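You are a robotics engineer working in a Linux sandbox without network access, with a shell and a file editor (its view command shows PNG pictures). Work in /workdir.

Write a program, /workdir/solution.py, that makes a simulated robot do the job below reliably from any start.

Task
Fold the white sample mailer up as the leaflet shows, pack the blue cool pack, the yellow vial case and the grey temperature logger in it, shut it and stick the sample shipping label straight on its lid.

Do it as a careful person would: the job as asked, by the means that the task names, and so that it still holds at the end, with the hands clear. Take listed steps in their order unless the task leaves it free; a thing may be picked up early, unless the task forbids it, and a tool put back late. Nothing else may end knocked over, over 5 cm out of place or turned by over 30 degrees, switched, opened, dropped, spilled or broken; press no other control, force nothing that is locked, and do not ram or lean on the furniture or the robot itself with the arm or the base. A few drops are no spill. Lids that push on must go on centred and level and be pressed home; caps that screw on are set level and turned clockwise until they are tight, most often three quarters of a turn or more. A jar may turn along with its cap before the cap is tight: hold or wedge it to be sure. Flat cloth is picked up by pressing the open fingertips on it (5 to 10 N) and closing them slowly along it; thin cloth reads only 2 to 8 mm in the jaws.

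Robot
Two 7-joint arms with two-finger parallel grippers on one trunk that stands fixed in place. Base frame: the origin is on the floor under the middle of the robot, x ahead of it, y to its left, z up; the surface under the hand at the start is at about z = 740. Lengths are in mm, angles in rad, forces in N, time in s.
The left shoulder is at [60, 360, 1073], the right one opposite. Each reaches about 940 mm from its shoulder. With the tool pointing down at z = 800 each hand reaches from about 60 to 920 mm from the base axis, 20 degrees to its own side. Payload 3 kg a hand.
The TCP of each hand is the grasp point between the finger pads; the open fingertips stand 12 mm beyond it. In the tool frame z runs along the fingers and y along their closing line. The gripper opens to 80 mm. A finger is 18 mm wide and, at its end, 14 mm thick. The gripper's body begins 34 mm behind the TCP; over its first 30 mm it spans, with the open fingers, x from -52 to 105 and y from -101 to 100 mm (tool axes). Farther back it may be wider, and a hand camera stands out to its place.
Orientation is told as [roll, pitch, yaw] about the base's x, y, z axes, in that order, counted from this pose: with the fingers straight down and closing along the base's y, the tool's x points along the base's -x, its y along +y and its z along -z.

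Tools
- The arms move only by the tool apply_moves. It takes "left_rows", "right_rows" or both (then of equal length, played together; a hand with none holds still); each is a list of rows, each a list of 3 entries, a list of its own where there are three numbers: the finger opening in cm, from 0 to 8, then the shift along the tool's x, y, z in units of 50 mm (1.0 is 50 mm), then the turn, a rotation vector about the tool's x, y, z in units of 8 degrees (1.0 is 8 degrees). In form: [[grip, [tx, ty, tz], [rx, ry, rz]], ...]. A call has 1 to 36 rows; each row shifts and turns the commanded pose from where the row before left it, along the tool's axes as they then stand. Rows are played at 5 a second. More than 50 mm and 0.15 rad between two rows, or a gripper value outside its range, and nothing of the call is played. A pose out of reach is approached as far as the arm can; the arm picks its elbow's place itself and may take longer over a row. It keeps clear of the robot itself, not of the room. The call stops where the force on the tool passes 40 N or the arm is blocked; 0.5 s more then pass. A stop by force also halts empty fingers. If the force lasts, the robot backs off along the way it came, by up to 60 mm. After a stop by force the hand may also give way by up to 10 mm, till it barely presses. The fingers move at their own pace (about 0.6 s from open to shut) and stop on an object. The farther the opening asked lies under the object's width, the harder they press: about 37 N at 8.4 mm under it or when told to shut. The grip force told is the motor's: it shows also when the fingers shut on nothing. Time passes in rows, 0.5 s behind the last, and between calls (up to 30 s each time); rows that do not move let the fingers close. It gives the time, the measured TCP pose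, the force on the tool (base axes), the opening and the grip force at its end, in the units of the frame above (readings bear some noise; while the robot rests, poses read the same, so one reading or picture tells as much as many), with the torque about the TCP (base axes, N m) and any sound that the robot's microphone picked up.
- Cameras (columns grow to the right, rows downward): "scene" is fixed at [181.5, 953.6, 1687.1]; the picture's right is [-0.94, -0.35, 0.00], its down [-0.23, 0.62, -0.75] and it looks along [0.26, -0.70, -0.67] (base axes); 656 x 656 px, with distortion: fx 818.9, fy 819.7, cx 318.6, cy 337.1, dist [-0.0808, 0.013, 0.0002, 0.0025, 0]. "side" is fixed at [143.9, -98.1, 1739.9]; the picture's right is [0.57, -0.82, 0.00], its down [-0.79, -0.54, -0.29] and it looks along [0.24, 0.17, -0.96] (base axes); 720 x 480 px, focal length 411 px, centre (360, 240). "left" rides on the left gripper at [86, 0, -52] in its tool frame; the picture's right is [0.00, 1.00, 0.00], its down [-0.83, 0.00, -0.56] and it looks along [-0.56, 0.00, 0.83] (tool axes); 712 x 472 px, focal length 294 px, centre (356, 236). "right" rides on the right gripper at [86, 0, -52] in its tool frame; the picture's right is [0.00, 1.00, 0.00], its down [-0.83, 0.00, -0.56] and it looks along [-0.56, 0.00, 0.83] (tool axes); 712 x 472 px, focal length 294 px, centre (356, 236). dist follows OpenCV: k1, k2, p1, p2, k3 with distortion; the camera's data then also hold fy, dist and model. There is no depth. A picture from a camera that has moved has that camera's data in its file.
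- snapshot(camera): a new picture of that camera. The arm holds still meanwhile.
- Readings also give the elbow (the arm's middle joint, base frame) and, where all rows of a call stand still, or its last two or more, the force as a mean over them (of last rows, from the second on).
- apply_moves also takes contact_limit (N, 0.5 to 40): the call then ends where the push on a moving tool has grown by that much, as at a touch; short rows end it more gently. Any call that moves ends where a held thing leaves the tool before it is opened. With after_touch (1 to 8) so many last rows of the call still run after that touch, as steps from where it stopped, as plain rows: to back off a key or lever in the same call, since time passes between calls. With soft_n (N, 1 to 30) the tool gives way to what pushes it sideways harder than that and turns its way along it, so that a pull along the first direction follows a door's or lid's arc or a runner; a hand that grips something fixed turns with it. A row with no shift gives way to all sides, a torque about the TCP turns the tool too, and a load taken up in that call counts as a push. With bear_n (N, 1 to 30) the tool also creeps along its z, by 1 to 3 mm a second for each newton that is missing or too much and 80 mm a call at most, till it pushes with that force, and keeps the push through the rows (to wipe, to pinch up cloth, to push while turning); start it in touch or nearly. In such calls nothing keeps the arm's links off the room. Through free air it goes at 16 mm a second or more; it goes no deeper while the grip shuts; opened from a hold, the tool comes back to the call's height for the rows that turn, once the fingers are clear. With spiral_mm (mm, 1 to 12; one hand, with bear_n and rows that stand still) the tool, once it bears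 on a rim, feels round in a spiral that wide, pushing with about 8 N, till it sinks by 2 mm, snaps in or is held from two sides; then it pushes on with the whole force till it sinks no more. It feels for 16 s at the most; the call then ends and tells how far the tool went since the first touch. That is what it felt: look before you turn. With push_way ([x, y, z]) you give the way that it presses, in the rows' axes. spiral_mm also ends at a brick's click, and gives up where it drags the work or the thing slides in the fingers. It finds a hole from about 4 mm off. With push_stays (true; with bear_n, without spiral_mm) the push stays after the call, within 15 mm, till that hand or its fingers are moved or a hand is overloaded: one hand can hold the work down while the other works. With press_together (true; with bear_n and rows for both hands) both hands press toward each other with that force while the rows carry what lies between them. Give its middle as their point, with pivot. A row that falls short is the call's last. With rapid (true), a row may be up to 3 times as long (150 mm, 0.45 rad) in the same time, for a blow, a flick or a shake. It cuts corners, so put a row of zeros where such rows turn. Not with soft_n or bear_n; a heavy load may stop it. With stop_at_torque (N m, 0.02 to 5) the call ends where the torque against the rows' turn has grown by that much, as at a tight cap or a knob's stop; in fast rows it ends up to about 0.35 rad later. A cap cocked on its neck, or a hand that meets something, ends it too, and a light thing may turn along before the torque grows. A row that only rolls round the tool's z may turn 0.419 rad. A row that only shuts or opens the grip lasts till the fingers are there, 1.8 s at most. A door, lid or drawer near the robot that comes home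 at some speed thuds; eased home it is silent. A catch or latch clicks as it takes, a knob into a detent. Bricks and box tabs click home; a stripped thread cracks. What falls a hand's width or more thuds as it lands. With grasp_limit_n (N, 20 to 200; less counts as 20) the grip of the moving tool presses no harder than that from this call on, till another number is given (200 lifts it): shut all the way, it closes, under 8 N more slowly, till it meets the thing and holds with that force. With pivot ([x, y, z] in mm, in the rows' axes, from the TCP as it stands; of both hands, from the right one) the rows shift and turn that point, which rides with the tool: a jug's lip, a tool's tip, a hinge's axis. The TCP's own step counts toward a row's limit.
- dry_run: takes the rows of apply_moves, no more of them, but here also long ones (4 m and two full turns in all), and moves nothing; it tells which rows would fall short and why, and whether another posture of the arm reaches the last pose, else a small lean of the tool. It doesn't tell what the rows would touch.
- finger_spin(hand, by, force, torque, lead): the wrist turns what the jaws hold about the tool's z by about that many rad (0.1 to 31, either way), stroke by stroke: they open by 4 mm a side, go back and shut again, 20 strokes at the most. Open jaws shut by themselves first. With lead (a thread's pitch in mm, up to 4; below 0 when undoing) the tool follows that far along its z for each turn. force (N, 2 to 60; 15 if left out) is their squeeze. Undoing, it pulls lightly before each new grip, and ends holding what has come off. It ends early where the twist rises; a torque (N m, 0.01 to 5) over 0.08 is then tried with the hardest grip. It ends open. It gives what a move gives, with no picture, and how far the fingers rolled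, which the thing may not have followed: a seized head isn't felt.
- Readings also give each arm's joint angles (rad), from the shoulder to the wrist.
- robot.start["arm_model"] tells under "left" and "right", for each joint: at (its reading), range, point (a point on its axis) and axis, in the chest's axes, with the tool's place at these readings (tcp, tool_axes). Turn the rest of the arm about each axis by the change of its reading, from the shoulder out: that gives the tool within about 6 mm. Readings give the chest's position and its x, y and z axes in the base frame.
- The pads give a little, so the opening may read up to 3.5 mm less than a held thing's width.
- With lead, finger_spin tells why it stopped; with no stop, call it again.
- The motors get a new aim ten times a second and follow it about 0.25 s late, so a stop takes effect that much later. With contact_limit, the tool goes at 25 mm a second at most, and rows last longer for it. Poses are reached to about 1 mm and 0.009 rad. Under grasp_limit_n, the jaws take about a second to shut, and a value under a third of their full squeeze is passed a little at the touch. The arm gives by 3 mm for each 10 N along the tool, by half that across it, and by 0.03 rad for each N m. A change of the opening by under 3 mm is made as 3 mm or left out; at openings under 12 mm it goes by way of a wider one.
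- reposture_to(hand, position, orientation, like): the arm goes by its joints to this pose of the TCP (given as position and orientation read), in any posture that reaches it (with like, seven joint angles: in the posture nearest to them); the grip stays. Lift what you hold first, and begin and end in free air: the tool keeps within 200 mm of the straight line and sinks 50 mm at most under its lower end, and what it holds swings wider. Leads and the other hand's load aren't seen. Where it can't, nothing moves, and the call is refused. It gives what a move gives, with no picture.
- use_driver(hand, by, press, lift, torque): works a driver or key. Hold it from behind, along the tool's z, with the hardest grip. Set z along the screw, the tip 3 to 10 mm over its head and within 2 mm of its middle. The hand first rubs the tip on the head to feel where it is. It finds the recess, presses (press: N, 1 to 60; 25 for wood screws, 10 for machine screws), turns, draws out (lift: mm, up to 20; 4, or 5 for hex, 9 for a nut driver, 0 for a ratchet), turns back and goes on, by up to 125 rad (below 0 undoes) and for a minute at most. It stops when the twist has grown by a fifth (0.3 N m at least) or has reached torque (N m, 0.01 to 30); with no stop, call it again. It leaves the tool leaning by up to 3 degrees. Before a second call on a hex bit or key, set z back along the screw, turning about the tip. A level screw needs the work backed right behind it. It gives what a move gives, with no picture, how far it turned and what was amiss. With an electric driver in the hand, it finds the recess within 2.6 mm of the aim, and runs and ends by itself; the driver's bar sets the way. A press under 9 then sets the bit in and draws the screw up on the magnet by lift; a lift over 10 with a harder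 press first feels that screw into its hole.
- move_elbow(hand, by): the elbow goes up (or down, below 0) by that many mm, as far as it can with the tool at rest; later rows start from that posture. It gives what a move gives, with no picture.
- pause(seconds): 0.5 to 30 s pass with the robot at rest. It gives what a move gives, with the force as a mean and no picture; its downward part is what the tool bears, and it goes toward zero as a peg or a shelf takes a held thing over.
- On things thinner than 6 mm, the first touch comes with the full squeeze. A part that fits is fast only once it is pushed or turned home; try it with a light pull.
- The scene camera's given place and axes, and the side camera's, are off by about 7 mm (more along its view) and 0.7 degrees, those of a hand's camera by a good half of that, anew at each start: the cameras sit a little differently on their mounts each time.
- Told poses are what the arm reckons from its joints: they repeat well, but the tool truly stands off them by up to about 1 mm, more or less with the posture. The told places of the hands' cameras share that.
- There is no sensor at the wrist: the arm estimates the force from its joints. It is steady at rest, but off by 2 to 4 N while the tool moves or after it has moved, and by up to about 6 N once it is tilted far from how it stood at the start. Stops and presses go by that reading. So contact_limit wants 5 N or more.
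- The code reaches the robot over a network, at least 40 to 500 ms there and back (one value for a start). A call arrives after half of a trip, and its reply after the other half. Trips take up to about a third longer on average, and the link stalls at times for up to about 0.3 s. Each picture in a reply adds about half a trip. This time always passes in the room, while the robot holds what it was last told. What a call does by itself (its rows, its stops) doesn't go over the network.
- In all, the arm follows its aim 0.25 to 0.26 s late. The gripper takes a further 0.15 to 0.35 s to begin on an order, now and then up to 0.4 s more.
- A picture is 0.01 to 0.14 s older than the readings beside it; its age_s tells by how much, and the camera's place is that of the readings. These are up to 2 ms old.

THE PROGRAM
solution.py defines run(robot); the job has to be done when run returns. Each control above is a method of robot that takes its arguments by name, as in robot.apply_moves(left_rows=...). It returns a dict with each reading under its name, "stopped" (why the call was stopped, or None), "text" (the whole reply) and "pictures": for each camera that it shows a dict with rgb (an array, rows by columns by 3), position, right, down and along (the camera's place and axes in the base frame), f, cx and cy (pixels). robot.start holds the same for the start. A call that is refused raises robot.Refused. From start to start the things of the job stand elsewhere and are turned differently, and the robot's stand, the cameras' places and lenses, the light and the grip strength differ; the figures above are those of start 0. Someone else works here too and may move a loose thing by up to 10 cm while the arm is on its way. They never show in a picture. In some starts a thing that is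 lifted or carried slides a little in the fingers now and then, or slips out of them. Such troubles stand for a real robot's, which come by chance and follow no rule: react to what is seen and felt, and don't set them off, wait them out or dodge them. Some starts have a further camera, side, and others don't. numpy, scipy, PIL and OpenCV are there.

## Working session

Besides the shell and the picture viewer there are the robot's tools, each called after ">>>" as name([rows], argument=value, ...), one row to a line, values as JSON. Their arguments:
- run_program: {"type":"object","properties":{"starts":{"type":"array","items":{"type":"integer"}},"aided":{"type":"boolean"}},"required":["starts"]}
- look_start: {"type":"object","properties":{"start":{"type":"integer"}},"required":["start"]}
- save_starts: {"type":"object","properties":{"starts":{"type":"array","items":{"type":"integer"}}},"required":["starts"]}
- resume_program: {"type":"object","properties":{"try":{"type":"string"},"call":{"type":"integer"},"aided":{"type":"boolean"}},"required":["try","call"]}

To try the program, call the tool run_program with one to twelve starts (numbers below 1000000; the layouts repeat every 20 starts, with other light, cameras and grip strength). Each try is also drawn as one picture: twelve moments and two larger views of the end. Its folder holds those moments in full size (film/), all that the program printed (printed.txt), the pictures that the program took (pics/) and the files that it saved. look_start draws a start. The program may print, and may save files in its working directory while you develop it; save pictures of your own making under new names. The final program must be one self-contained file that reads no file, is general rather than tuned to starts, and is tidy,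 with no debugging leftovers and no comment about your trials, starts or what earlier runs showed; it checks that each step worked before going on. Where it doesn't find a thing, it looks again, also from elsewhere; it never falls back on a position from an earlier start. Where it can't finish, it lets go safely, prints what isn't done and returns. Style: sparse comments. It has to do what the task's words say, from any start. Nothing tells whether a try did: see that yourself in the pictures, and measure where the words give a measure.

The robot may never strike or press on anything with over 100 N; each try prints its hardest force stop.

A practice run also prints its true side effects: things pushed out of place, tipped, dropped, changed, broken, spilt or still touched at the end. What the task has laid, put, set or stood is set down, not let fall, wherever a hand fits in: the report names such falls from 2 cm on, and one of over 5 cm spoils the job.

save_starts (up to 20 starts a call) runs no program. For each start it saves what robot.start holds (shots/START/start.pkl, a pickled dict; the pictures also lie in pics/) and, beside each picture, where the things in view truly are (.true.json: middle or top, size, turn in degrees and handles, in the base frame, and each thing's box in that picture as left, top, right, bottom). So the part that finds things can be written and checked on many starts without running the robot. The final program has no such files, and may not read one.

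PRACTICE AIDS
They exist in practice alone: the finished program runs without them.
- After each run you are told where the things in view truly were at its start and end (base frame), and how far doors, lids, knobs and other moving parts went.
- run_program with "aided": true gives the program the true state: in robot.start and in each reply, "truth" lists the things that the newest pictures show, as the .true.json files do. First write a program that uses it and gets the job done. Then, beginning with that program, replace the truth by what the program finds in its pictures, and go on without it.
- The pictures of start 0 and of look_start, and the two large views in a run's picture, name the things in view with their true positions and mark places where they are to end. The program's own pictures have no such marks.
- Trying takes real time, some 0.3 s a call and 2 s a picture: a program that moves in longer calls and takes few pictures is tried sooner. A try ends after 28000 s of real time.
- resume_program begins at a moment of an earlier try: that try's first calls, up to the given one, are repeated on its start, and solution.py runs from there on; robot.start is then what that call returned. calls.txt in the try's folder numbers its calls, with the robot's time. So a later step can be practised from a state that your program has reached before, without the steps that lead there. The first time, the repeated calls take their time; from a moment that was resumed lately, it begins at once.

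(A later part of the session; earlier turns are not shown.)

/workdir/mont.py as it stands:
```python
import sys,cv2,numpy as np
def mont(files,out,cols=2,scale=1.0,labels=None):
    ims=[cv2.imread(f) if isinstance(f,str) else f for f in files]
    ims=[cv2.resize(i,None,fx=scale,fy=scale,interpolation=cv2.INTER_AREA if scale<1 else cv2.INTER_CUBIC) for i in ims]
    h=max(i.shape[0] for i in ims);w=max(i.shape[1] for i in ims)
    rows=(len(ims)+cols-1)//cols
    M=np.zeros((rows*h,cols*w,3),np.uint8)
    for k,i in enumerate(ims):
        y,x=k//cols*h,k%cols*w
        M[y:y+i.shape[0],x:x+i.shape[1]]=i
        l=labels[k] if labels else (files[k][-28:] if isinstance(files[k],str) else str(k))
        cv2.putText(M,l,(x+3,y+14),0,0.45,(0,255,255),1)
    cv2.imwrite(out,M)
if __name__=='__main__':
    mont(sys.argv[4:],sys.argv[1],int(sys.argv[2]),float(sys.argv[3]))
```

View /workdir/v/a.png

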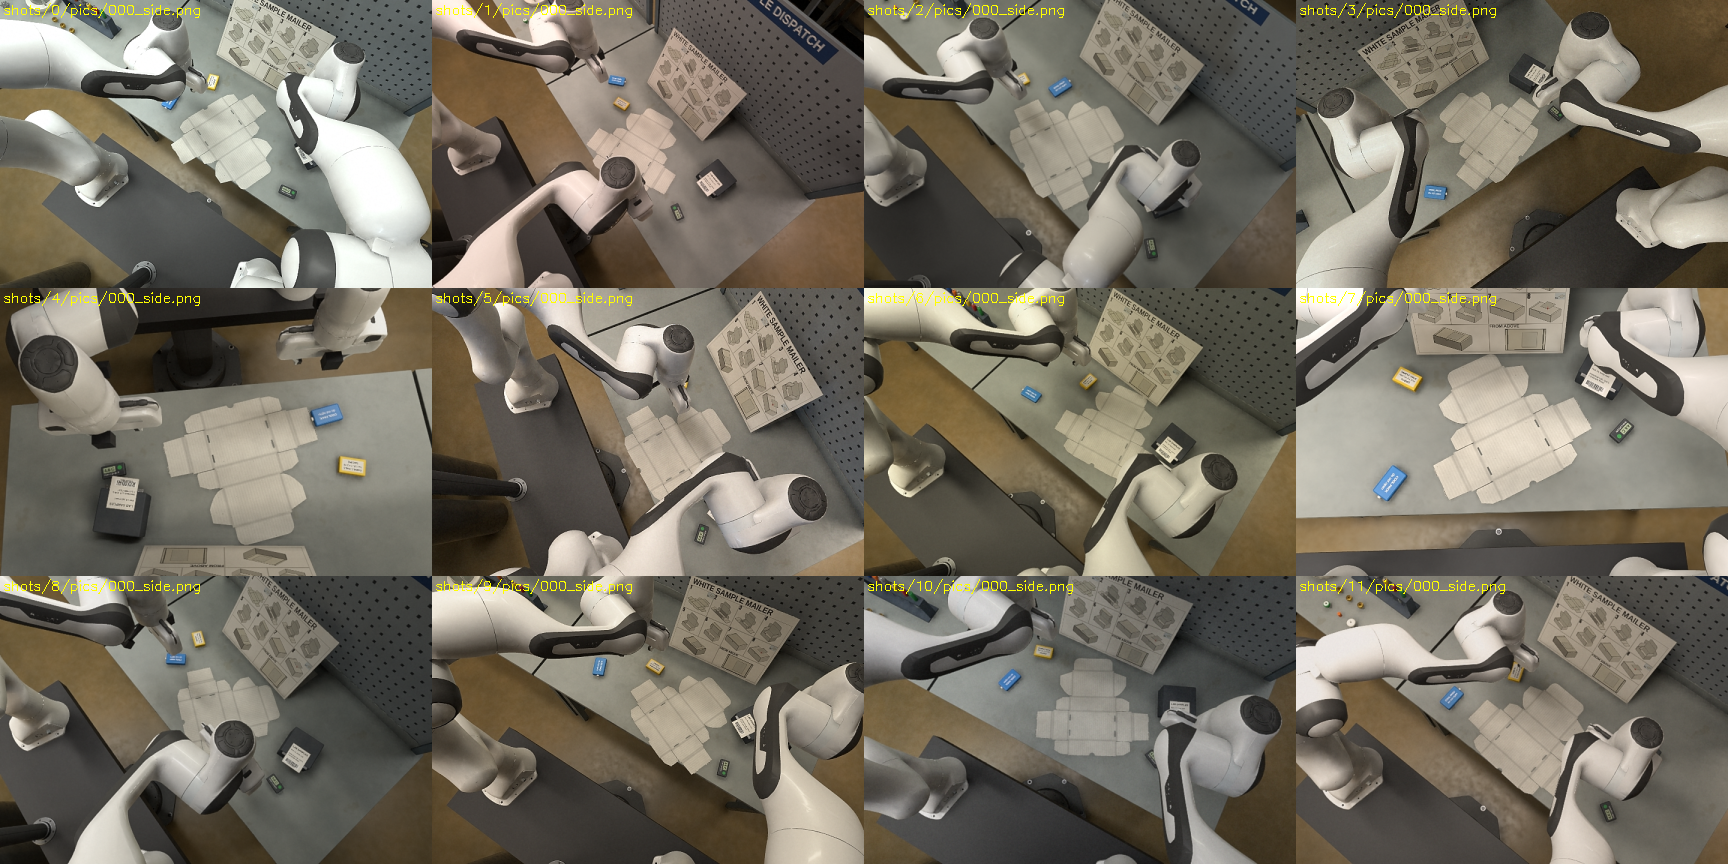

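View /workdir/v/b.png

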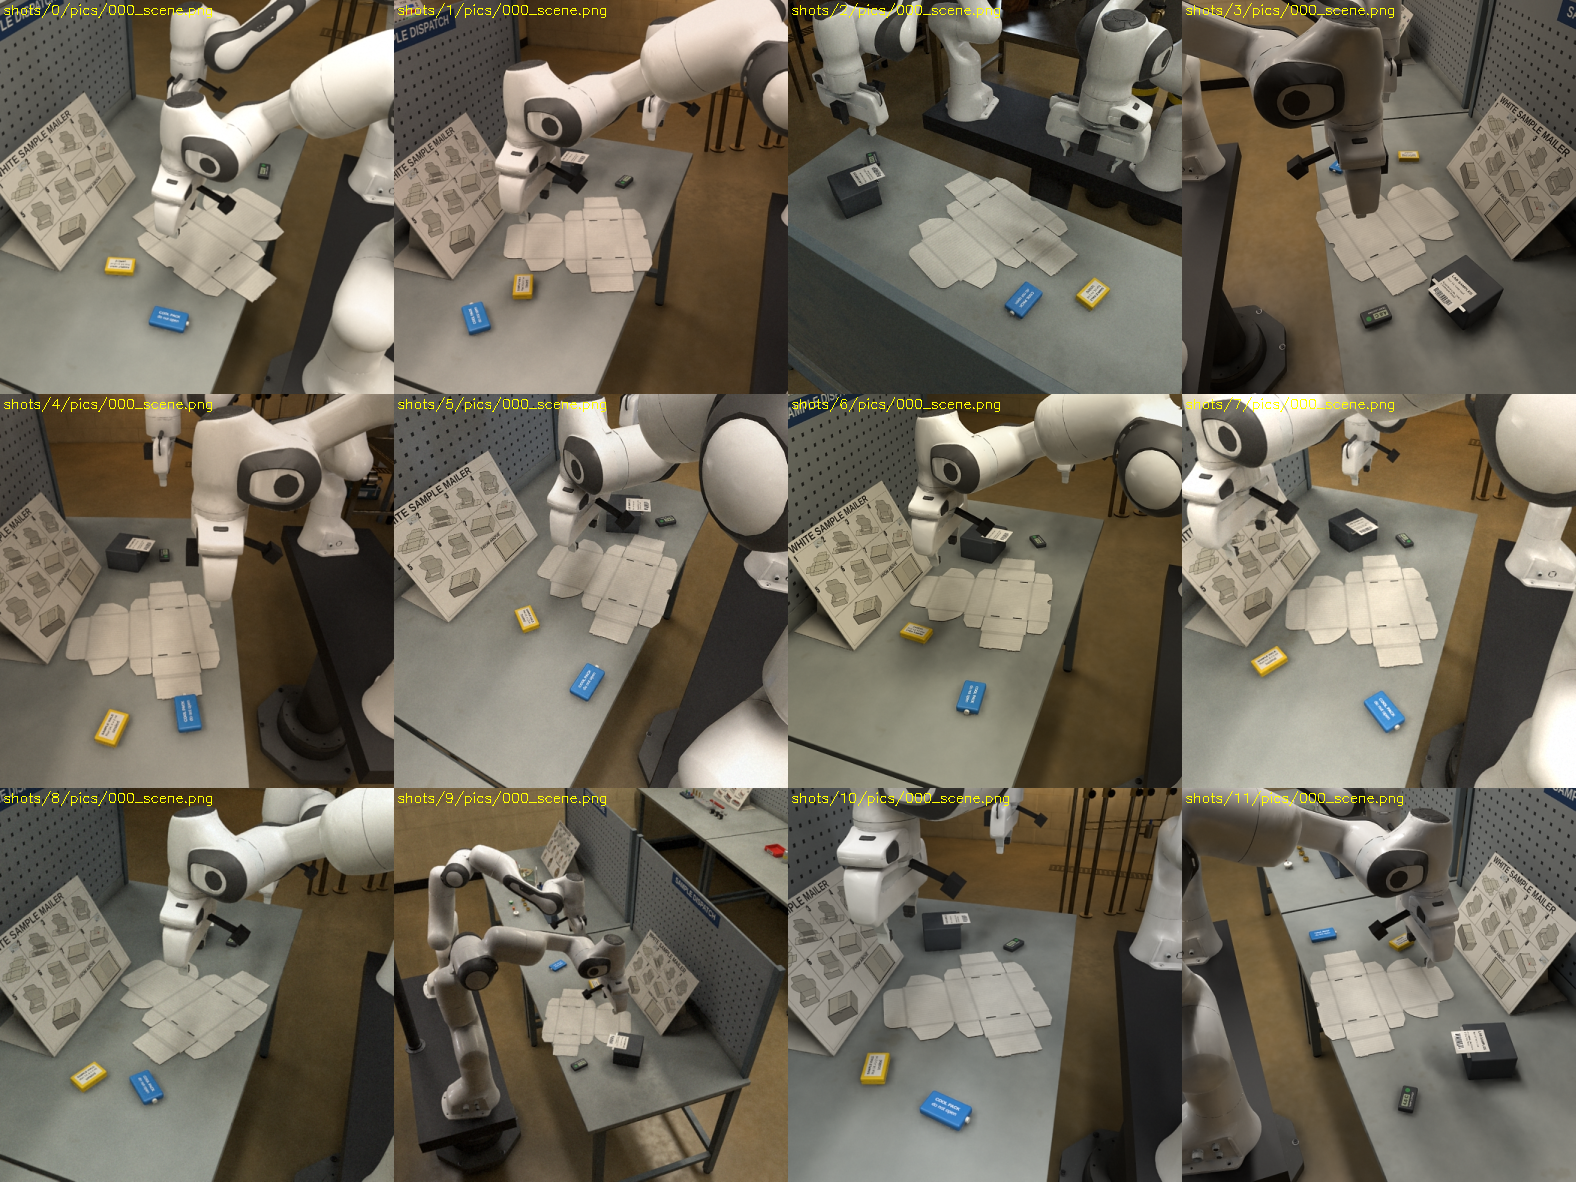

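```bash
cd /workdir; cat > solution.py <<'E'
import numpy as np, json, pickle
from scipy.spatial.transform import Rotation as Rot
R0=np.diag([-1.,1,-1])
def ori(r): return Rot.from_euler('xyz',r).as_matrix()@R0
def pose(st,h): return np.array(st[h+'_position'],float),ori(st[h+'_orientation'])
def rows_to(p,R,p1,R1,g,step=45,ang=0.14):
    rv=Rot.from_matrix(R.T@R1).as_rotvec()
    n=int(max(1,np.ceil(np.linalg.norm(p1-p)/step),np.ceil(np.linalg.norm(rv)/ang)))
    out=[];Rc=R
    for i in range(n):
        out.append([g,list(Rc.T@(p1-p)/n/50),list(rv/n/np.radians(8))])
        Rc=Rc@Rot.from_rotvec(rv/n).as_matrix()
    return out
def run(robot):
    st=robot.start
    print([a for a in dir(robot) if not a.startswith('_')])
    def go(h,p1,e,g=8):
        nonlocal st
        p,R=pose(st,h)
        st=robot.apply_moves(**{h+'_rows':rows_to(p,R,np.array(p1,float),ori(e),g)})
        print(st['text']); print(list(st['pictures']), list(st))
    print(json.dumps(st.get('truth')))
    go('right',[450,-420,1050],[0,0,0])
    go('left',[640,0,1010],[0,-0.45,0])
    r=robot.snapshot(camera='left'); print(r['text'],list(r))
    go('left',[680,100,1010],[0,-0.3,0])
    go('left',[680,-100,1010],[0,-0.3,0])
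    go('left',[680,0,930],[0,-0.3,0])
    go('left',[420,-50,1000],[0,0.6,0])
    print(json.dumps(st.get('truth')))
    go('left',[420,300,1000],[0,0,0],0)
    go('right',[560,-290,960],[0,0,0],0)
E
```

```text
(no output)
```

>>> run_program(starts=[7], aided=true)

```text
start 7: the program ran to its end; ended at 14 s after 9 calls; force stops 0; side effects: none; picture: runs/002_start7/film.png
truly, at the start (base frame, mm): white sample mailer middle [423.0, -65.0, 741.0], turned -65.0 degrees; blue cool pack middle [331.0, 261.0, 748.0], turned 144.0 degrees; white sample mailer inside top [427.0, -63.0, 743.0], turned -65.0 degrees; yellow vial case middle [623.0, 226.0, 749.0], turned -119.0 degrees; grey temperature logger middle [459.0, -360.0, 748.0], turned 134.0 degrees; sample shipping label middle [585.0, -297.0, 815.0], turned -121.0 degrees; label feeder middle [622.0, -319.0, 777.0], turned -121.0 degrees; white sample mailer right inner wall middle [503.0, -233.0, 741.0], turned to 0.0 degrees (shut 90.0, open 0.0); white sample mailer right wall top middle [490.0, -205.0, 741.0], turned to 0.0 degrees (shut 90.0, open 0.0); white sample mailer right outer wall middle [476.0, -176.0, 741.0], turned to -0.0 degrees (shut 90.0, open 0.0); white sample mailer right back ear middle [549.0, -132.0, 741.0], turned to 0.0 degrees (shut 90.0, open 0.0); white sample mailer right front ear middle [397.0, -205.0, 741.0], turned to -0.0 degrees (shut 90.0, open 0.0); white sample mailer right lid wing middle [622.0, -85.0, 741.0], turned to 0.0 degrees (shut 90.0, open 0.0); white sample mailer left lid wing middle [533.0, 101.0, 741.0], turned to 0.0 degrees (shut 90.0, open 0.0); mailer leaflet middle [794.0, -6.0, 873.0], turned -91.0 degrees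; white sample mailer tuck flap middle [649.0, 42.0, 741.0], turned to -0.0 degrees (shut 90.0, open 0.0)
truly, at the end (base frame, mm): white sample mailer middle [423.0, -65.0, 741.0], turned -65.0 degrees; blue cool pack middle [331.0, 261.0, 748.0], turned 144.0 degrees; white sample mailer inside top [427.0, -63.0, 743.0], turned -65.0 degrees; yellow vial case middle [623.0, 226.0, 749.0], turned -119.0 degrees; grey temperature logger middle [459.0, -360.0, 748.0], turned 134.0 degrees; sample shipping label middle [585.0, -297.0, 815.0], turned -121.0 degrees; label feeder middle [622.0, -319.0, 777.0], turned -121.0 degrees; white sample mailer right inner wall middle [503.0, -233.0, 741.0], turned to 0.0 degrees (shut 90.0, open 0.0); white sample mailer right wall top middle [490.0, -205.0, 741.0], turned to 0.0 degrees (shut 90.0, open 0.0); white sample mailer right outer wall middle [476.0, -176.0, 741.0], turned to -0.0 degrees (shut 90.0, open 0.0); white sample mailer right back ear middle [549.0, -132.0, 741.0], turned to 0.0 degrees (shut 90.0, open 0.0); white sample mailer right front ear middle [397.0, -205.0, 741.0], turned to -0.0 degrees (shut 90.0, open 0.0); white sample mailer right lid wing middle [622.0, -85.0, 741.0], turned to 0.0 degrees (shut 90.0, open 0.0); white sample mailer left inner wall middle [343.0, 104.0, 741.0], turned to 0.0 degrees (shut 90.0, open 0.0); white sample mailer left back ear middle [450.0, 75.0, 741.0], turned to 0.0 degrees (shut 90.0, open 0.0); white sample mailer left lid wing middle [533.0, 101.0, 741.0], turned to 0.0 degrees (shut 90.0, open 0.0)
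truly, parts that move: white sample mailer right inner wall turns from 90 (shut) to 0 (open) degrees: 0 at the start, 0 to 0 on the way, 0 at the end; white sample mailer right wall top turns from 90 (shut) to 0 (open) degrees: 0 at the start, 0 to 0 on the way, 0 at the end; white sample mailer right outer wall turns from 90 (shut) to 0 (open) degrees: -0 at the start, -0 to -0 on the way, -0 at the end; white sample mailer right back ear turns from 90 (shut) to 0 (open) degrees: 0 at the start, 0 to 0 on the way, 0 at the end; white sample mailer right front ear turns from 90 (shut) to 0 (open) degrees: -0 at the start, -0 to -0 on the way, -0 at the end; white sample mailer right lid wing turns from 90 (shut) to 0 (open) degrees: 0 at the start, 0 to 0 on the way, 0 at the end; white sample mailer left lid wing turns from 90 (shut) to 0 (open) degrees: 0 at the start, 0 to 0 on the way, 0 at the end; white sample mailer tuck flap turns from 90 (shut) to 0 (open) degrees: -0 at the start, -0 to -0 on the way, -0 at the end
0], "moves": "turns", "axis": [0.43, -0.9, 0.0], "pivot": [527.0, -16.0, 741.0], "now": -0.0, "shut_open": [90.0, 0.0]}]
clock: 12.1
left_position: [419.6, 299.3, 1000.2]
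left_orientation: [0.003, 0.007, 0.001]
left_force: [-0.5, 0.7, 0.4]
left_torque: [-0.11, 0.05, -0.15]
left_opening: 0.0
left_gripper_force: 23.7
left_joint angles: [0.061, -0.469, 0.11, 2.738, 0.061, 0.878, 0.122]
left_elbow: [-9.9, 355.0, 1392.1]
right_position: [449.9, -419.7, 1049.2]
right_orientation: [0.0, 0.0, 0.002]
right_force: [0.3, 1.5, 1.3]
right_torque: [0.0, -0.06, 0.06]
right_opening: 80.0
right_gripper_force: 0.1
right_joint angles: [-0.04, -0.447, -0.108, 2.585, -0.056, 1.004, -0.108]
right_elbow: [-3.0, -366.1, 1392.8]
left joints allow a turn about the tool's z of: [4.538, -2.618]
chest position: [-0.1, -0.1, 1073.0]
chest axes: [[1.0, 0.0, 0.0001], [0.0, 1.0, 0.0], [-0.0001, 0.0, 1.0]]
[] ['stopped', 'text', 'clock', 'left_position', 'left_orientation', 'left_force', 'left_torque', 'left_opening', 'left_gripper_force', 'left_joint angles', 'left_elbow', 'right_position', 'right_orientation', 'right_force', 'right_torque', 'right_opening', 'right_gripper_force', 'right_joint angles', 'right_elbow', "left joints allow a turn about the tool's z of", 'chest position', 'chest axes', 'truth', 'pictures']
clock: 13.6
left_position: [419.4, 299.3, 1000.4]
left_orientation: [0.006, 0.005, 0.002]
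left_force: [0.2, 1.0, 0.8]
left_torque: [-0.09, 0.19, -0.07]
left_opening: 0.0
left_gripper_force: 23.9
left_joint angles: [0.061, -0.469, 0.11, 2.738, 0.061, 0.878, 0.122]
left_elbow: [-11.0, 355.0, 1392.1]
right_position: [560.2, -290.1, 960.2]
right_orientation: [-0.002, 0.0, 0.0]
right_force: [-0.7, 1.4, 2.1]
right_torque: [0.06, -0.14, 0.02]
right_opening: 0.0
right_gripper_force: 22.9
right_joint angles: [0.089, 0.03, 0.049, 2.346, -0.003, 0.768, 0.143]
right_elbow: [150.9, -348.0, 1386.0]
right joints allow a turn about the tool's z of: [1.92, -3.665]
chest position: [-0.2, -0.1, 1073.0]
chest axes: [[1.0, 0.0001, 0.0002], [-0.0001, 1.0, 0.0], [-0.0002, 0.0, 1.0]]
[] ['stopped', 'text', 'clock', 'left_position', 'left_orientation', 'left_force', 'left_torque', 'left_opening', 'left_gripper_force', 'left_joint angles', 'left_elbow', 'right_position', 'right_orientation', 'right_force', 'right_torque', 'right_opening', 'right_gripper_force', 'right_joint angles', 'right_elbow', "right joints allow a turn about the tool's z of", 'chest position', 'chest axes', 'truth', 'pictures']
```

```bash
cd /workdir; ls -R runs/002_start7; cat runs/002_start7/calls.txt; head -c 2500 runs/002_start7/printed.txt; grep -n -v '^\[{' runs/002_start7/printed.txt | sed -n 20,70p | cut -c1-300
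```

```text
runs/002_start7:
calls.txt
film
film.png
pics
printed.txt
solution.py

runs/002_start7/film:
00_0s.png
01_0s.png
02_6s.png
03_6s.png
04_6s.png
05_6s.png
06_12s.png
07_12s.png
08_12s.png
09_12s.png
10_14s.png
11_14s.png

runs/002_start7/pics:
000_left.json
000_left.png
000_right.json
000_right.png
000_scene.json
000_scene.png
000_side.json
000_side.png
003_left.json
003_left.png
1 1.6 s apply_moves
2 3.2 s apply_moves
3 3.2 s snapshot
4 4.5 s apply_moves
5 6.1 s apply_moves
6 7.2 s apply_moves
7 9.2 s apply_moves
8 12.1 s apply_moves
9 13.6 s apply_moves
['Refused', 'start']
[{"name": "white sample mailer", "centre": [423.0, -65.0, 741.0], "size": [186.0, 113.0, 3.0], "yaw": -65.0, "tilt": 0, "foot_top_z": [740.0, 743.0]}, {"name": "blue cool pack", "centre": [331.0, 261.0, 748.0], "size": [89.0, 50.0, 17.0], "yaw": 144.0, "tilt": 0, "foot_top_z": [740.0, 757.0]}, {"name": "white sample mailer inside", "top": [427.0, -63.0, 743.0], "size": [142.0, 86.0], "yaw": -65.0}, {"name": "yellow vial case", "centre": [623.0, 226.0, 749.0], "size": [72.0, 46.0, 18.0], "yaw": -119.0, "tilt": 0, "foot_top_z": [740.0, 758.0]}, {"name": "grey temperature logger", "centre": [459.0, -360.0, 748.0], "size": [66.0, 36.0, 16.0], "yaw": 134.0, "tilt": 0, "foot_top_z": [740.0, 756.0]}, {"name": "sample shipping label", "centre": [585.0, -297.0, 815.0], "size": [70.0, 80.0, 0.0], "yaw": -121.0, "tilt": 0, "foot_top_z": [814.0, 816.0]}, {"name": "label feeder", "centre": [622.0, -319.0, 777.0], "size": [120.0, 118.0, 75.0], "yaw": -121.0, "tilt": 0, "foot_top_z": [740.0, 815.0]}, {"name": "white sample mailer right inner wall", "centre": [503.0, -233.0, 741.0], "handles": [[512.0, -252.0, 741.0]], "moves": "turns", "axis": [-0.9, -0.43, 0.0], "pivot": [491.0, -208.0, 741.0], "now":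 0.0, "shut_open": [90.0, 0.0]}, {"name": "white sample mailer right wall top", "centre": [490.0, -205.0, 741.0], "moves": "turns", "axis": [-0.9, -0.43, 0.0], "pivot": [488.0, -202.0, 741.0], "now": 0.0, "shut_open": [90.0, 0.0]}, {"name": "white sample mailer right outer wall", "centre": [476.0, -176.0, 741.0], "moves": "turns", "axis": [-0.9, -0.43, 0.0], "pivot": [463.0, -149.0, 741.0], "now": -0.0, "shut_open": [90.0, 0.0]}, {"name": "white sample mailer right back ear", "centre": [549.0, -132.0, 741.0], "handles": [[553.0, -152.0, 741.0]], "moves": "turns", "axis": [-0.9, -0.43, 0.0], "pivot": [540.0, -109.0, 741.0], "now": 0.0, "shut_open": [90.0, 0.0]}, {"name": "white sample mailer right front ear", "centre": [397.0, -205.0, 741.0], "handles": [[408.0, -221.0, 741.0]], "moves": "turns", "axis": [-0.9, -0.43, 0.0], "pivot": [384.0, -183.0, 741.0], "now": -0.0, "shut_open": [90.0, 0.0]}, {"name": "white sample mailer right lid wing", "centre": [622.0, -85.0, 741.0], "handles": [[641.0, -98.0, 741.0]], "moves": "turns", "axis": [-0.9, -0.43, 0.0], "pivot": [610.0, -67.0, 741.0], "now": 0.0, "shut_open": [90.0, 0.0]}, {"name": "white sample mailer left lid wing", "centre": [533.0, 101.0, 741.0], "handles": [[535.0, 124.0, 741.0]], "moves": "turns",21:chest position: [0.3, -0.1, 1073.0]
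22:chest axes: [[1.0, -0.0001, -0.0003], [0.0001, 1.0, 0.0], [0.0003, 0.0, 1.0]]
23:[] ['stopped', 'text', 'clock', 'left_position', 'left_orientation', 'left_force', 'left_torque', 'left_opening', 'left_gripper_force', 'left_joint angles', 'left_elbow', 'right_position', 'right_orientation', 'right_force', 'right_torque', 'right_opening', 'right_gripper_force', 'right_joint ang
24:clock: 3.2
25:left_position: [639.8, 0.5, 1010.4]
26:left_orientation: [0.0, -0.45, 0.004]
27:left_force: [-0.2, -0.7, -2.7]
28:left_torque: [0.07, 0.01, 0.01]
29:left_opening: 80.0
30:left_gripper_force: 0.1
31:left_joint angles: [0.482, 0.319, 0.105, 1.92, -0.515, 0.581, 0.967]
32:left_elbow: [213.0, 269.8, 1347.1]
33:right_position: [449.7, -419.7, 1049.6]
34:right_orientation: [0.0, 0.0, 0.002]
35:right_force: [0.7, 1.4, 0.8]
36:right_torque: [-0.1, 0.1, 0.11]
37:right_opening: 80.0
38:right_gripper_force: 0.1
39:right_joint angles: [-0.04, -0.449, -0.108, 2.585, -0.056, 1.004, -0.108]
40:right_elbow: [-3.0, -366.1, 1392.8]
41:left joints allow a turn about the tool's z of: [4.887, -1.222]
42:chest position: [-0.2, 0.2, 1073.0]
43:chest axes: [[1.0, 0.0, 0.0002], [0.0, 1.0, -0.0003], [-0.0002, 0.0003, 1.0]]
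44:[] ['stopped', 'text', 'clock', 'left_position', 'left_orientation', 'left_force', 'left_torque', 'left_opening', 'left_gripper_force', 'left_joint angles', 'left_elbow', 'right_position', 'right_orientation', 'right_force', 'right_torque', 'right_opening', 'right_gripper_force', 'right_joint ang
45:taken ['stopped', 'text', 'taken', 'truth', 'pictures']
46:clock: 4.5
47:left_position: [680.2, 100.3, 1010.5]
48:left_orientation: [-0.002, -0.298, -0.003]
49:left_force: [0.6, 0.6, -2.1]
50:left_torque: [0.1, 0.12, -0.1]
51:left_opening: 80.0
52:left_gripper_force: 0.0
53:left_joint angles: [0.279, 0.312, 0.143, 1.897, -0.257, 0.674, 0.585]
54:left_elbow: [224.9, 299.8, 1349.0]
55:right_position: [449.9, -419.5, 1049.5]
56:right_orientation: [0.0, 0.0, 0.002]
57:right_force: [0.6, 1.0, 0.4]
58:right_torque: [0.03, 0.11, 0.08]
59:right_opening: 80.0
60:right_gripper_force: 0.0
61:right_joint angles: [-0.038, -0.449, -0.108, 2.585, -0.056, 1.004, -0.108]
62:right_elbow: [-3.0, -366.1, 1392.8]
63:left joints allow a turn about the tool's z of: [4.538, -1.571]
64:chest position: [-0.0, -0.0, 1073.0]
65:chest axes: [[1.0, 0.0001, 0.0], [-0.0001, 1.0, -0.0001], [0.0, 0.0001, 1.0]]
66:[] ['stopped', 'text', 'clock', 'left_position', 'left_orientation', 'left_force', 'left_torque', 'left_opening', 'left_gripper_force', 'left_joint angles', 'left_elbow', 'right_position', 'right_orientation', 'right_force', 'right_torque', 'right_opening', 'right_gripper_force', 'right_joint ang
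67:clock: 6.1
68:left_position: [680.7, -100.3, 1009.1]
69:left_orientation: [0.004, -0.297, -0.004]
70:left_force: [0.1, -1.0, -2.3]
71:left_torque: [0.24, 0.12, -0.15]
```

```bash
cd /workdir; python3 - <<'E'
s=open('solution.py').read()
s=s[:s.index('def run')]+'''def run(robot):
    st=robot.start
    T=[]
    def go(h,p1,e,g=8,snap=True):
        nonlocal st
        p,R=pose(st,h)
        st=robot.apply_moves(**{h+'_rows':rows_to(p,R,np.array(p1,float),ori(e),g)})
        if snap: T.append(robot.snapshot(camera=h)['truth'])
    go('right',[450,-420,1050],[0,0,0],snap=False)
    go('left',[640,0,1010],[0,-0.45,0])
    go('left',[660,100,1010],[0,-0.45,0])
    go('left',[660,-100,1010],[0,-0.45,0])
    go('left',[640,100,900],[0,-0.35,0])
    go('left',[640,-100,900],[0,-0.35,0])
    go('left',[480,-50,980],[0,0.6,0])
    go('left',[480,-50,880],[0,0.6,0])
    go('left',[420,300,1000],[0,0,0],0)
    go('right',[520,-290,900],[0,0,0],0)
    go('right',[500,-290,860],[0,-0.3,0],8)
    json.dump(T,open('truth.json','w'))
'''
open('solution.py','w').write(s)
E
```

```text
(no output)
```

>>> run_program(starts=[7], aided=true)

```text
start 7: the program ran to its end; ended at 19 s after 21 calls; force stops 0; side effects: none; picture: runs/003_start7/film.png
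truly, at the start (base frame, mm): white sample mailer middle [423.0, -65.0, 741.0], turned -65.0 degrees; blue cool pack middle [331.0, 261.0, 748.0], turned 144.0 degrees; white sample mailer inside top [427.0, -63.0, 743.0], turned -65.0 degrees; yellow vial case middle [623.0, 226.0, 749.0], turned -119.0 degrees; grey temperature logger middle [459.0, -360.0, 748.0], turned 134.0 degrees; sample shipping label middle [585.0, -297.0, 815.0], turned -121.0 degrees; label feeder middle [622.0, -319.0, 777.0], turned -121.0 degrees; white sample mailer right inner wall middle [503.0, -233.0, 741.0], turned to 0.0 degrees (shut 90.0, open 0.0); white sample mailer right wall top middle [490.0, -205.0, 741.0], turned to 0.0 degrees (shut 90.0, open 0.0); white sample mailer right outer wall middle [476.0, -176.0, 741.0], turned to -0.0 degrees (shut 90.0, open 0.0); white sample mailer right back ear middle [549.0, -132.0, 741.0], turned to 0.0 degrees (shut 90.0, open 0.0); white sample mailer right front ear middle [397.0, -205.0, 741.0], turned to -0.0 degrees (shut 90.0, open 0.0); white sample mailer right lid wing middle [622.0, -85.0, 741.0], turned to 0.0 degrees (shut 90.0, open 0.0); white sample mailer left lid wing middle [533.0, 101.0, 741.0], turned to 0.0 degrees (shut 90.0, open 0.0); mailer leaflet middle [794.0, -6.0, 873.0], turned -91.0 degrees; white sample mailer tuck flap middle [649.0, 42.0, 741.0], turned to -0.0 degrees (shut 90.0, open 0.0)
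truly, at the end (base frame, mm): white sample mailer middle [423.0, -65.0, 741.0], turned -65.0 degrees; blue cool pack middle [331.0, 261.0, 748.0], turned 144.0 degrees; white sample mailer inside top [427.0, -63.0, 743.0], turned -65.0 degrees; yellow vial case middle [623.0, 226.0, 749.0], turned -119.0 degrees; grey temperature logger middle [459.0, -360.0, 748.0], turned 134.0 degrees; sample shipping label middle [585.0, -297.0, 815.0], turned -121.0 degrees; white sample mailer right inner wall middle [503.0, -233.0, 741.0], turned to 0.0 degrees (shut 90.0, open 0.0); white sample mailer right wall top middle [490.0, -205.0, 741.0], turned to 0.0 degrees (shut 90.0, open 0.0); label feeder middle [622.0, -319.0, 777.0], turned -121.0 degrees; white sample mailer right outer wall middle [476.0, -176.0, 741.0], turned to -0.0 degrees (shut 90.0, open 0.0); white sample mailer right front ear middle [397.0, -205.0, 741.0], turned to -0.0 degrees (shut 90.0, open 0.0); white sample mailer right back ear middle [549.0, -132.0, 741.0], turned to 0.0 degrees (shut 90.0, open 0.0); white sample mailer right lid wing middle [622.0, -85.0, 741.0], turned to 0.0 degrees (shut 90.0, open 0.0); white sample mailer front wall middle [346.0, -101.0, 741.0], turned to 0.0 degrees (shut 90.0, open 0.0); white sample mailer back wall middle [501.0, -28.0, 741.0], turned to -0.0 degrees (shut 90.0, open 0.0); white sample mailer lid middle [576.0, 8.0, 741.0], turned to -0.0 degrees (shut 90.0, open 0.0)
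truly, parts that move: white sample mailer right inner wall turns from 90 (shut) to 0 (open) degrees: 0 at the start, 0 to 0 on the way, 0 at the end; white sample mailer right wall top turns from 90 (shut) to 0 (open) degrees: 0 at the start, 0 to 0 on the way, 0 at the end; white sample mailer right outer wall turns from 90 (shut) to 0 (open) degrees: -0 at the start, -0 to -0 on the way, -0 at the end; white sample mailer right back ear turns from 90 (shut) to 0 (open) degrees: 0 at the start, 0 to 0 on the way, 0 at the end; white sample mailer right front ear turns from 90 (shut) to 0 (open) degrees: -0 at the start, -0 to -0 on the way, -0 at the end; white sample mailer right lid wing turns from 90 (shut) to 0 (open) degrees: 0 at the start, 0 to 0 on the way, 0 at the end; white sample mailer left lid wing turns from 90 (shut) to 0 (open) degrees: 0 at the start, 0 to 0 on the way, 0 at the end; white sample mailer tuck flap turns from 90 (shut) to 0 (open) degrees: -0 at the start, -0 to -0 on the way, -0 at the end
```

```bash
cd /workdir; ls runs/003_start7/pics/*.png; cd runs/003_start7/pics; python3 /workdir/mont.py /workdir/v/a.png 2 1.2 003_left.png 005_left.png 007_left.png 009_left.png 011_left.png 013_left.png
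```

```text
runs/003_start7/pics/000_left.png
runs/003_start7/pics/000_right.png
runs/003_start7/pics/000_scene.png
runs/003_start7/pics/000_side.png
runs/003_start7/pics/003_left.png
runs/003_start7/pics/005_left.png
runs/003_start7/pics/008_left.png
runs/003_start7/pics/010_left.png
runs/003_start7/pics/012_left.png
runs/003_start7/pics/015_left.png
runs/003_start7/pics/017_left.png
runs/003_start7/pics/019_left.png
runs/003_start7/pics/022_right.png
runs/003_start7/pics/024_right.png[ WARN:0@0.037] global loadsave.cpp:275 findDecoder imread_('007_left.png'): can't open/read file: check file path/integrity
[ WARN:0@0.037] global loadsave.cpp:275 findDecoder imread_('009_left.png'): can't open/read file: check file path/integrity
[ WARN:0@0.037] global loadsave.cpp:275 findDecoder imread_('011_left.png'): can't open/read file: check file path/integrity
[ WARN:0@0.037] global loadsave.cpp:275 findDecoder imread_('013_left.png'): can't open/read file: check file path/integrity
Traceback (most recent call last):
  File "/workdir/mont.py", line 15, in <module>
    mont(sys.argv[4:],sys.argv[1],int(sys.argv[2]),float(sys.argv[3]))
    ~~~~^^^^^^^^^^^^^^^^^^^^^^^^^^^^^^^^^^^^^^^^^^^^^^^^^^^^^^^^^^^^^^
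  File "/workdir/mont.py", line 4, in mont
    ims=[cv2.resize(i,None,fx=scale,fy=scale,interpolation=cv2.INTER_AREA if scale<1 else cv2.INTER_CUBIC) for i in ims]
         ~~~~~~~~~~^^^^^^^^^^^^^^^^^^^^^^^^^^^^^^^^^^^^^^^^^^^^^^^^^^^^^^^^^^^^^^^^^^^^^^^^^^^^^^^^^^^^^^^
cv2.error: OpenCV(4.12.0) /io/opencv/modules/imgproc/src/resize.cpp:4208: error: (-215:Assertion failed) !ssize.empty() in function 'resize'
```

View /workdir/v/a.png

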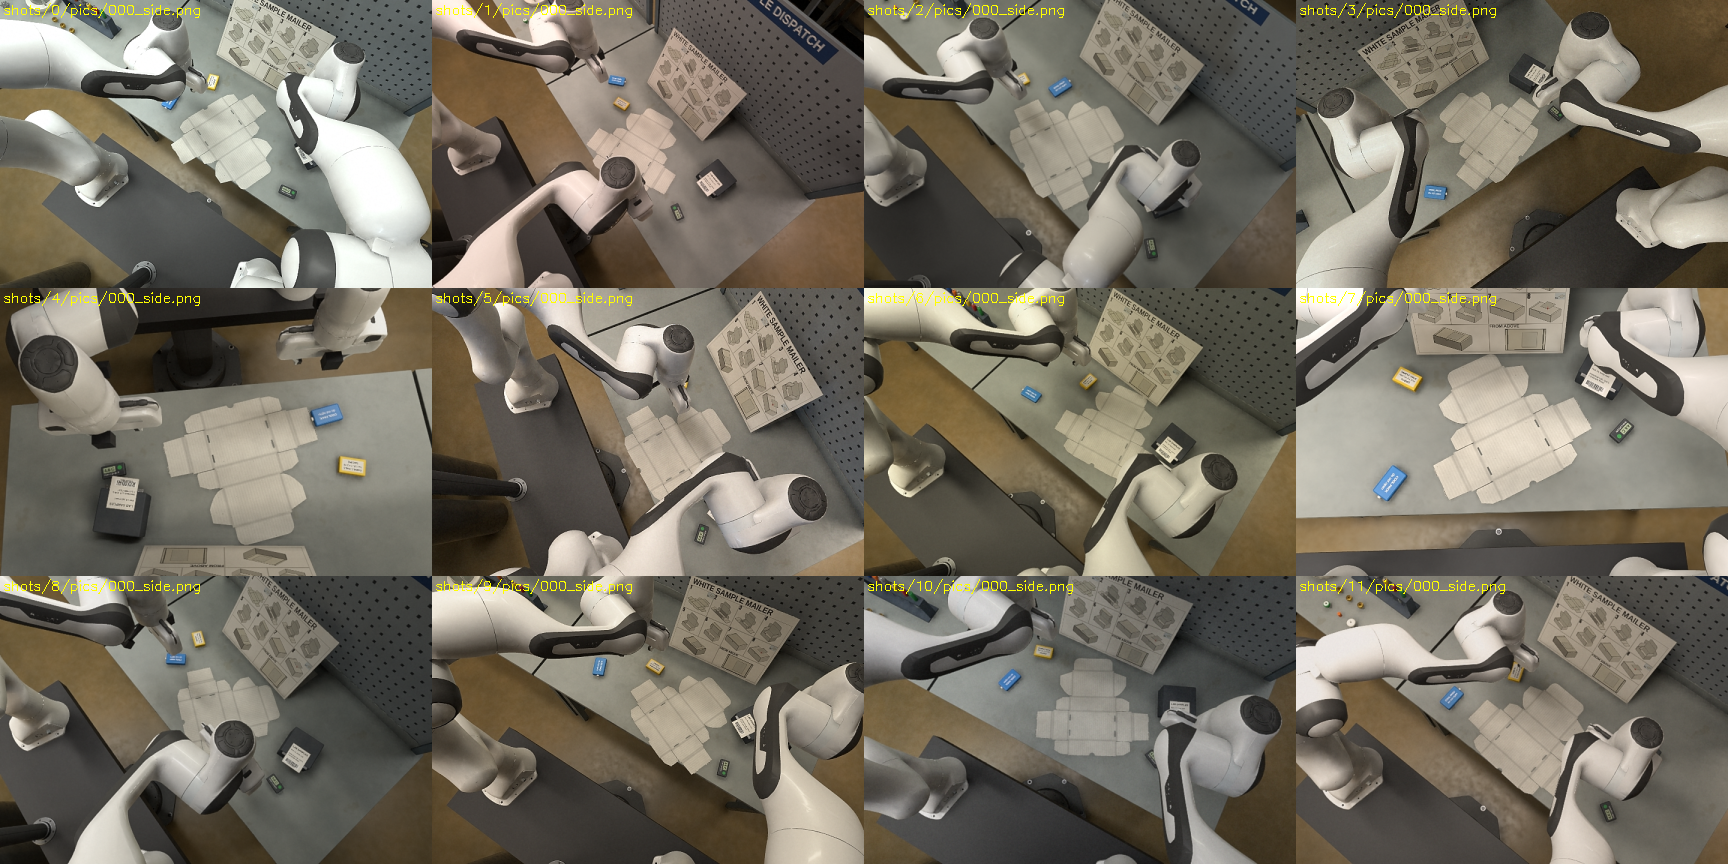

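```bash
cd /workdir/runs/003_start7/pics; python3 - <<'E'
import sys; sys.path.insert(0,'/workdir')
from mont import *
mont([cv2.imread(f)[::-1,::-1].copy() for f in ['005_left.png','008_left.png','010_left.png','012_left.png']],'/workdir/v/a.png',2,1.3)
mont([cv2.imread(f)[::-1,::-1].copy() for f in ['015_left.png','017_left.png','022_right.png','024_right.png']],'/workdir/v/b.png',2,1.3)
E
```

```text
(no output)
```

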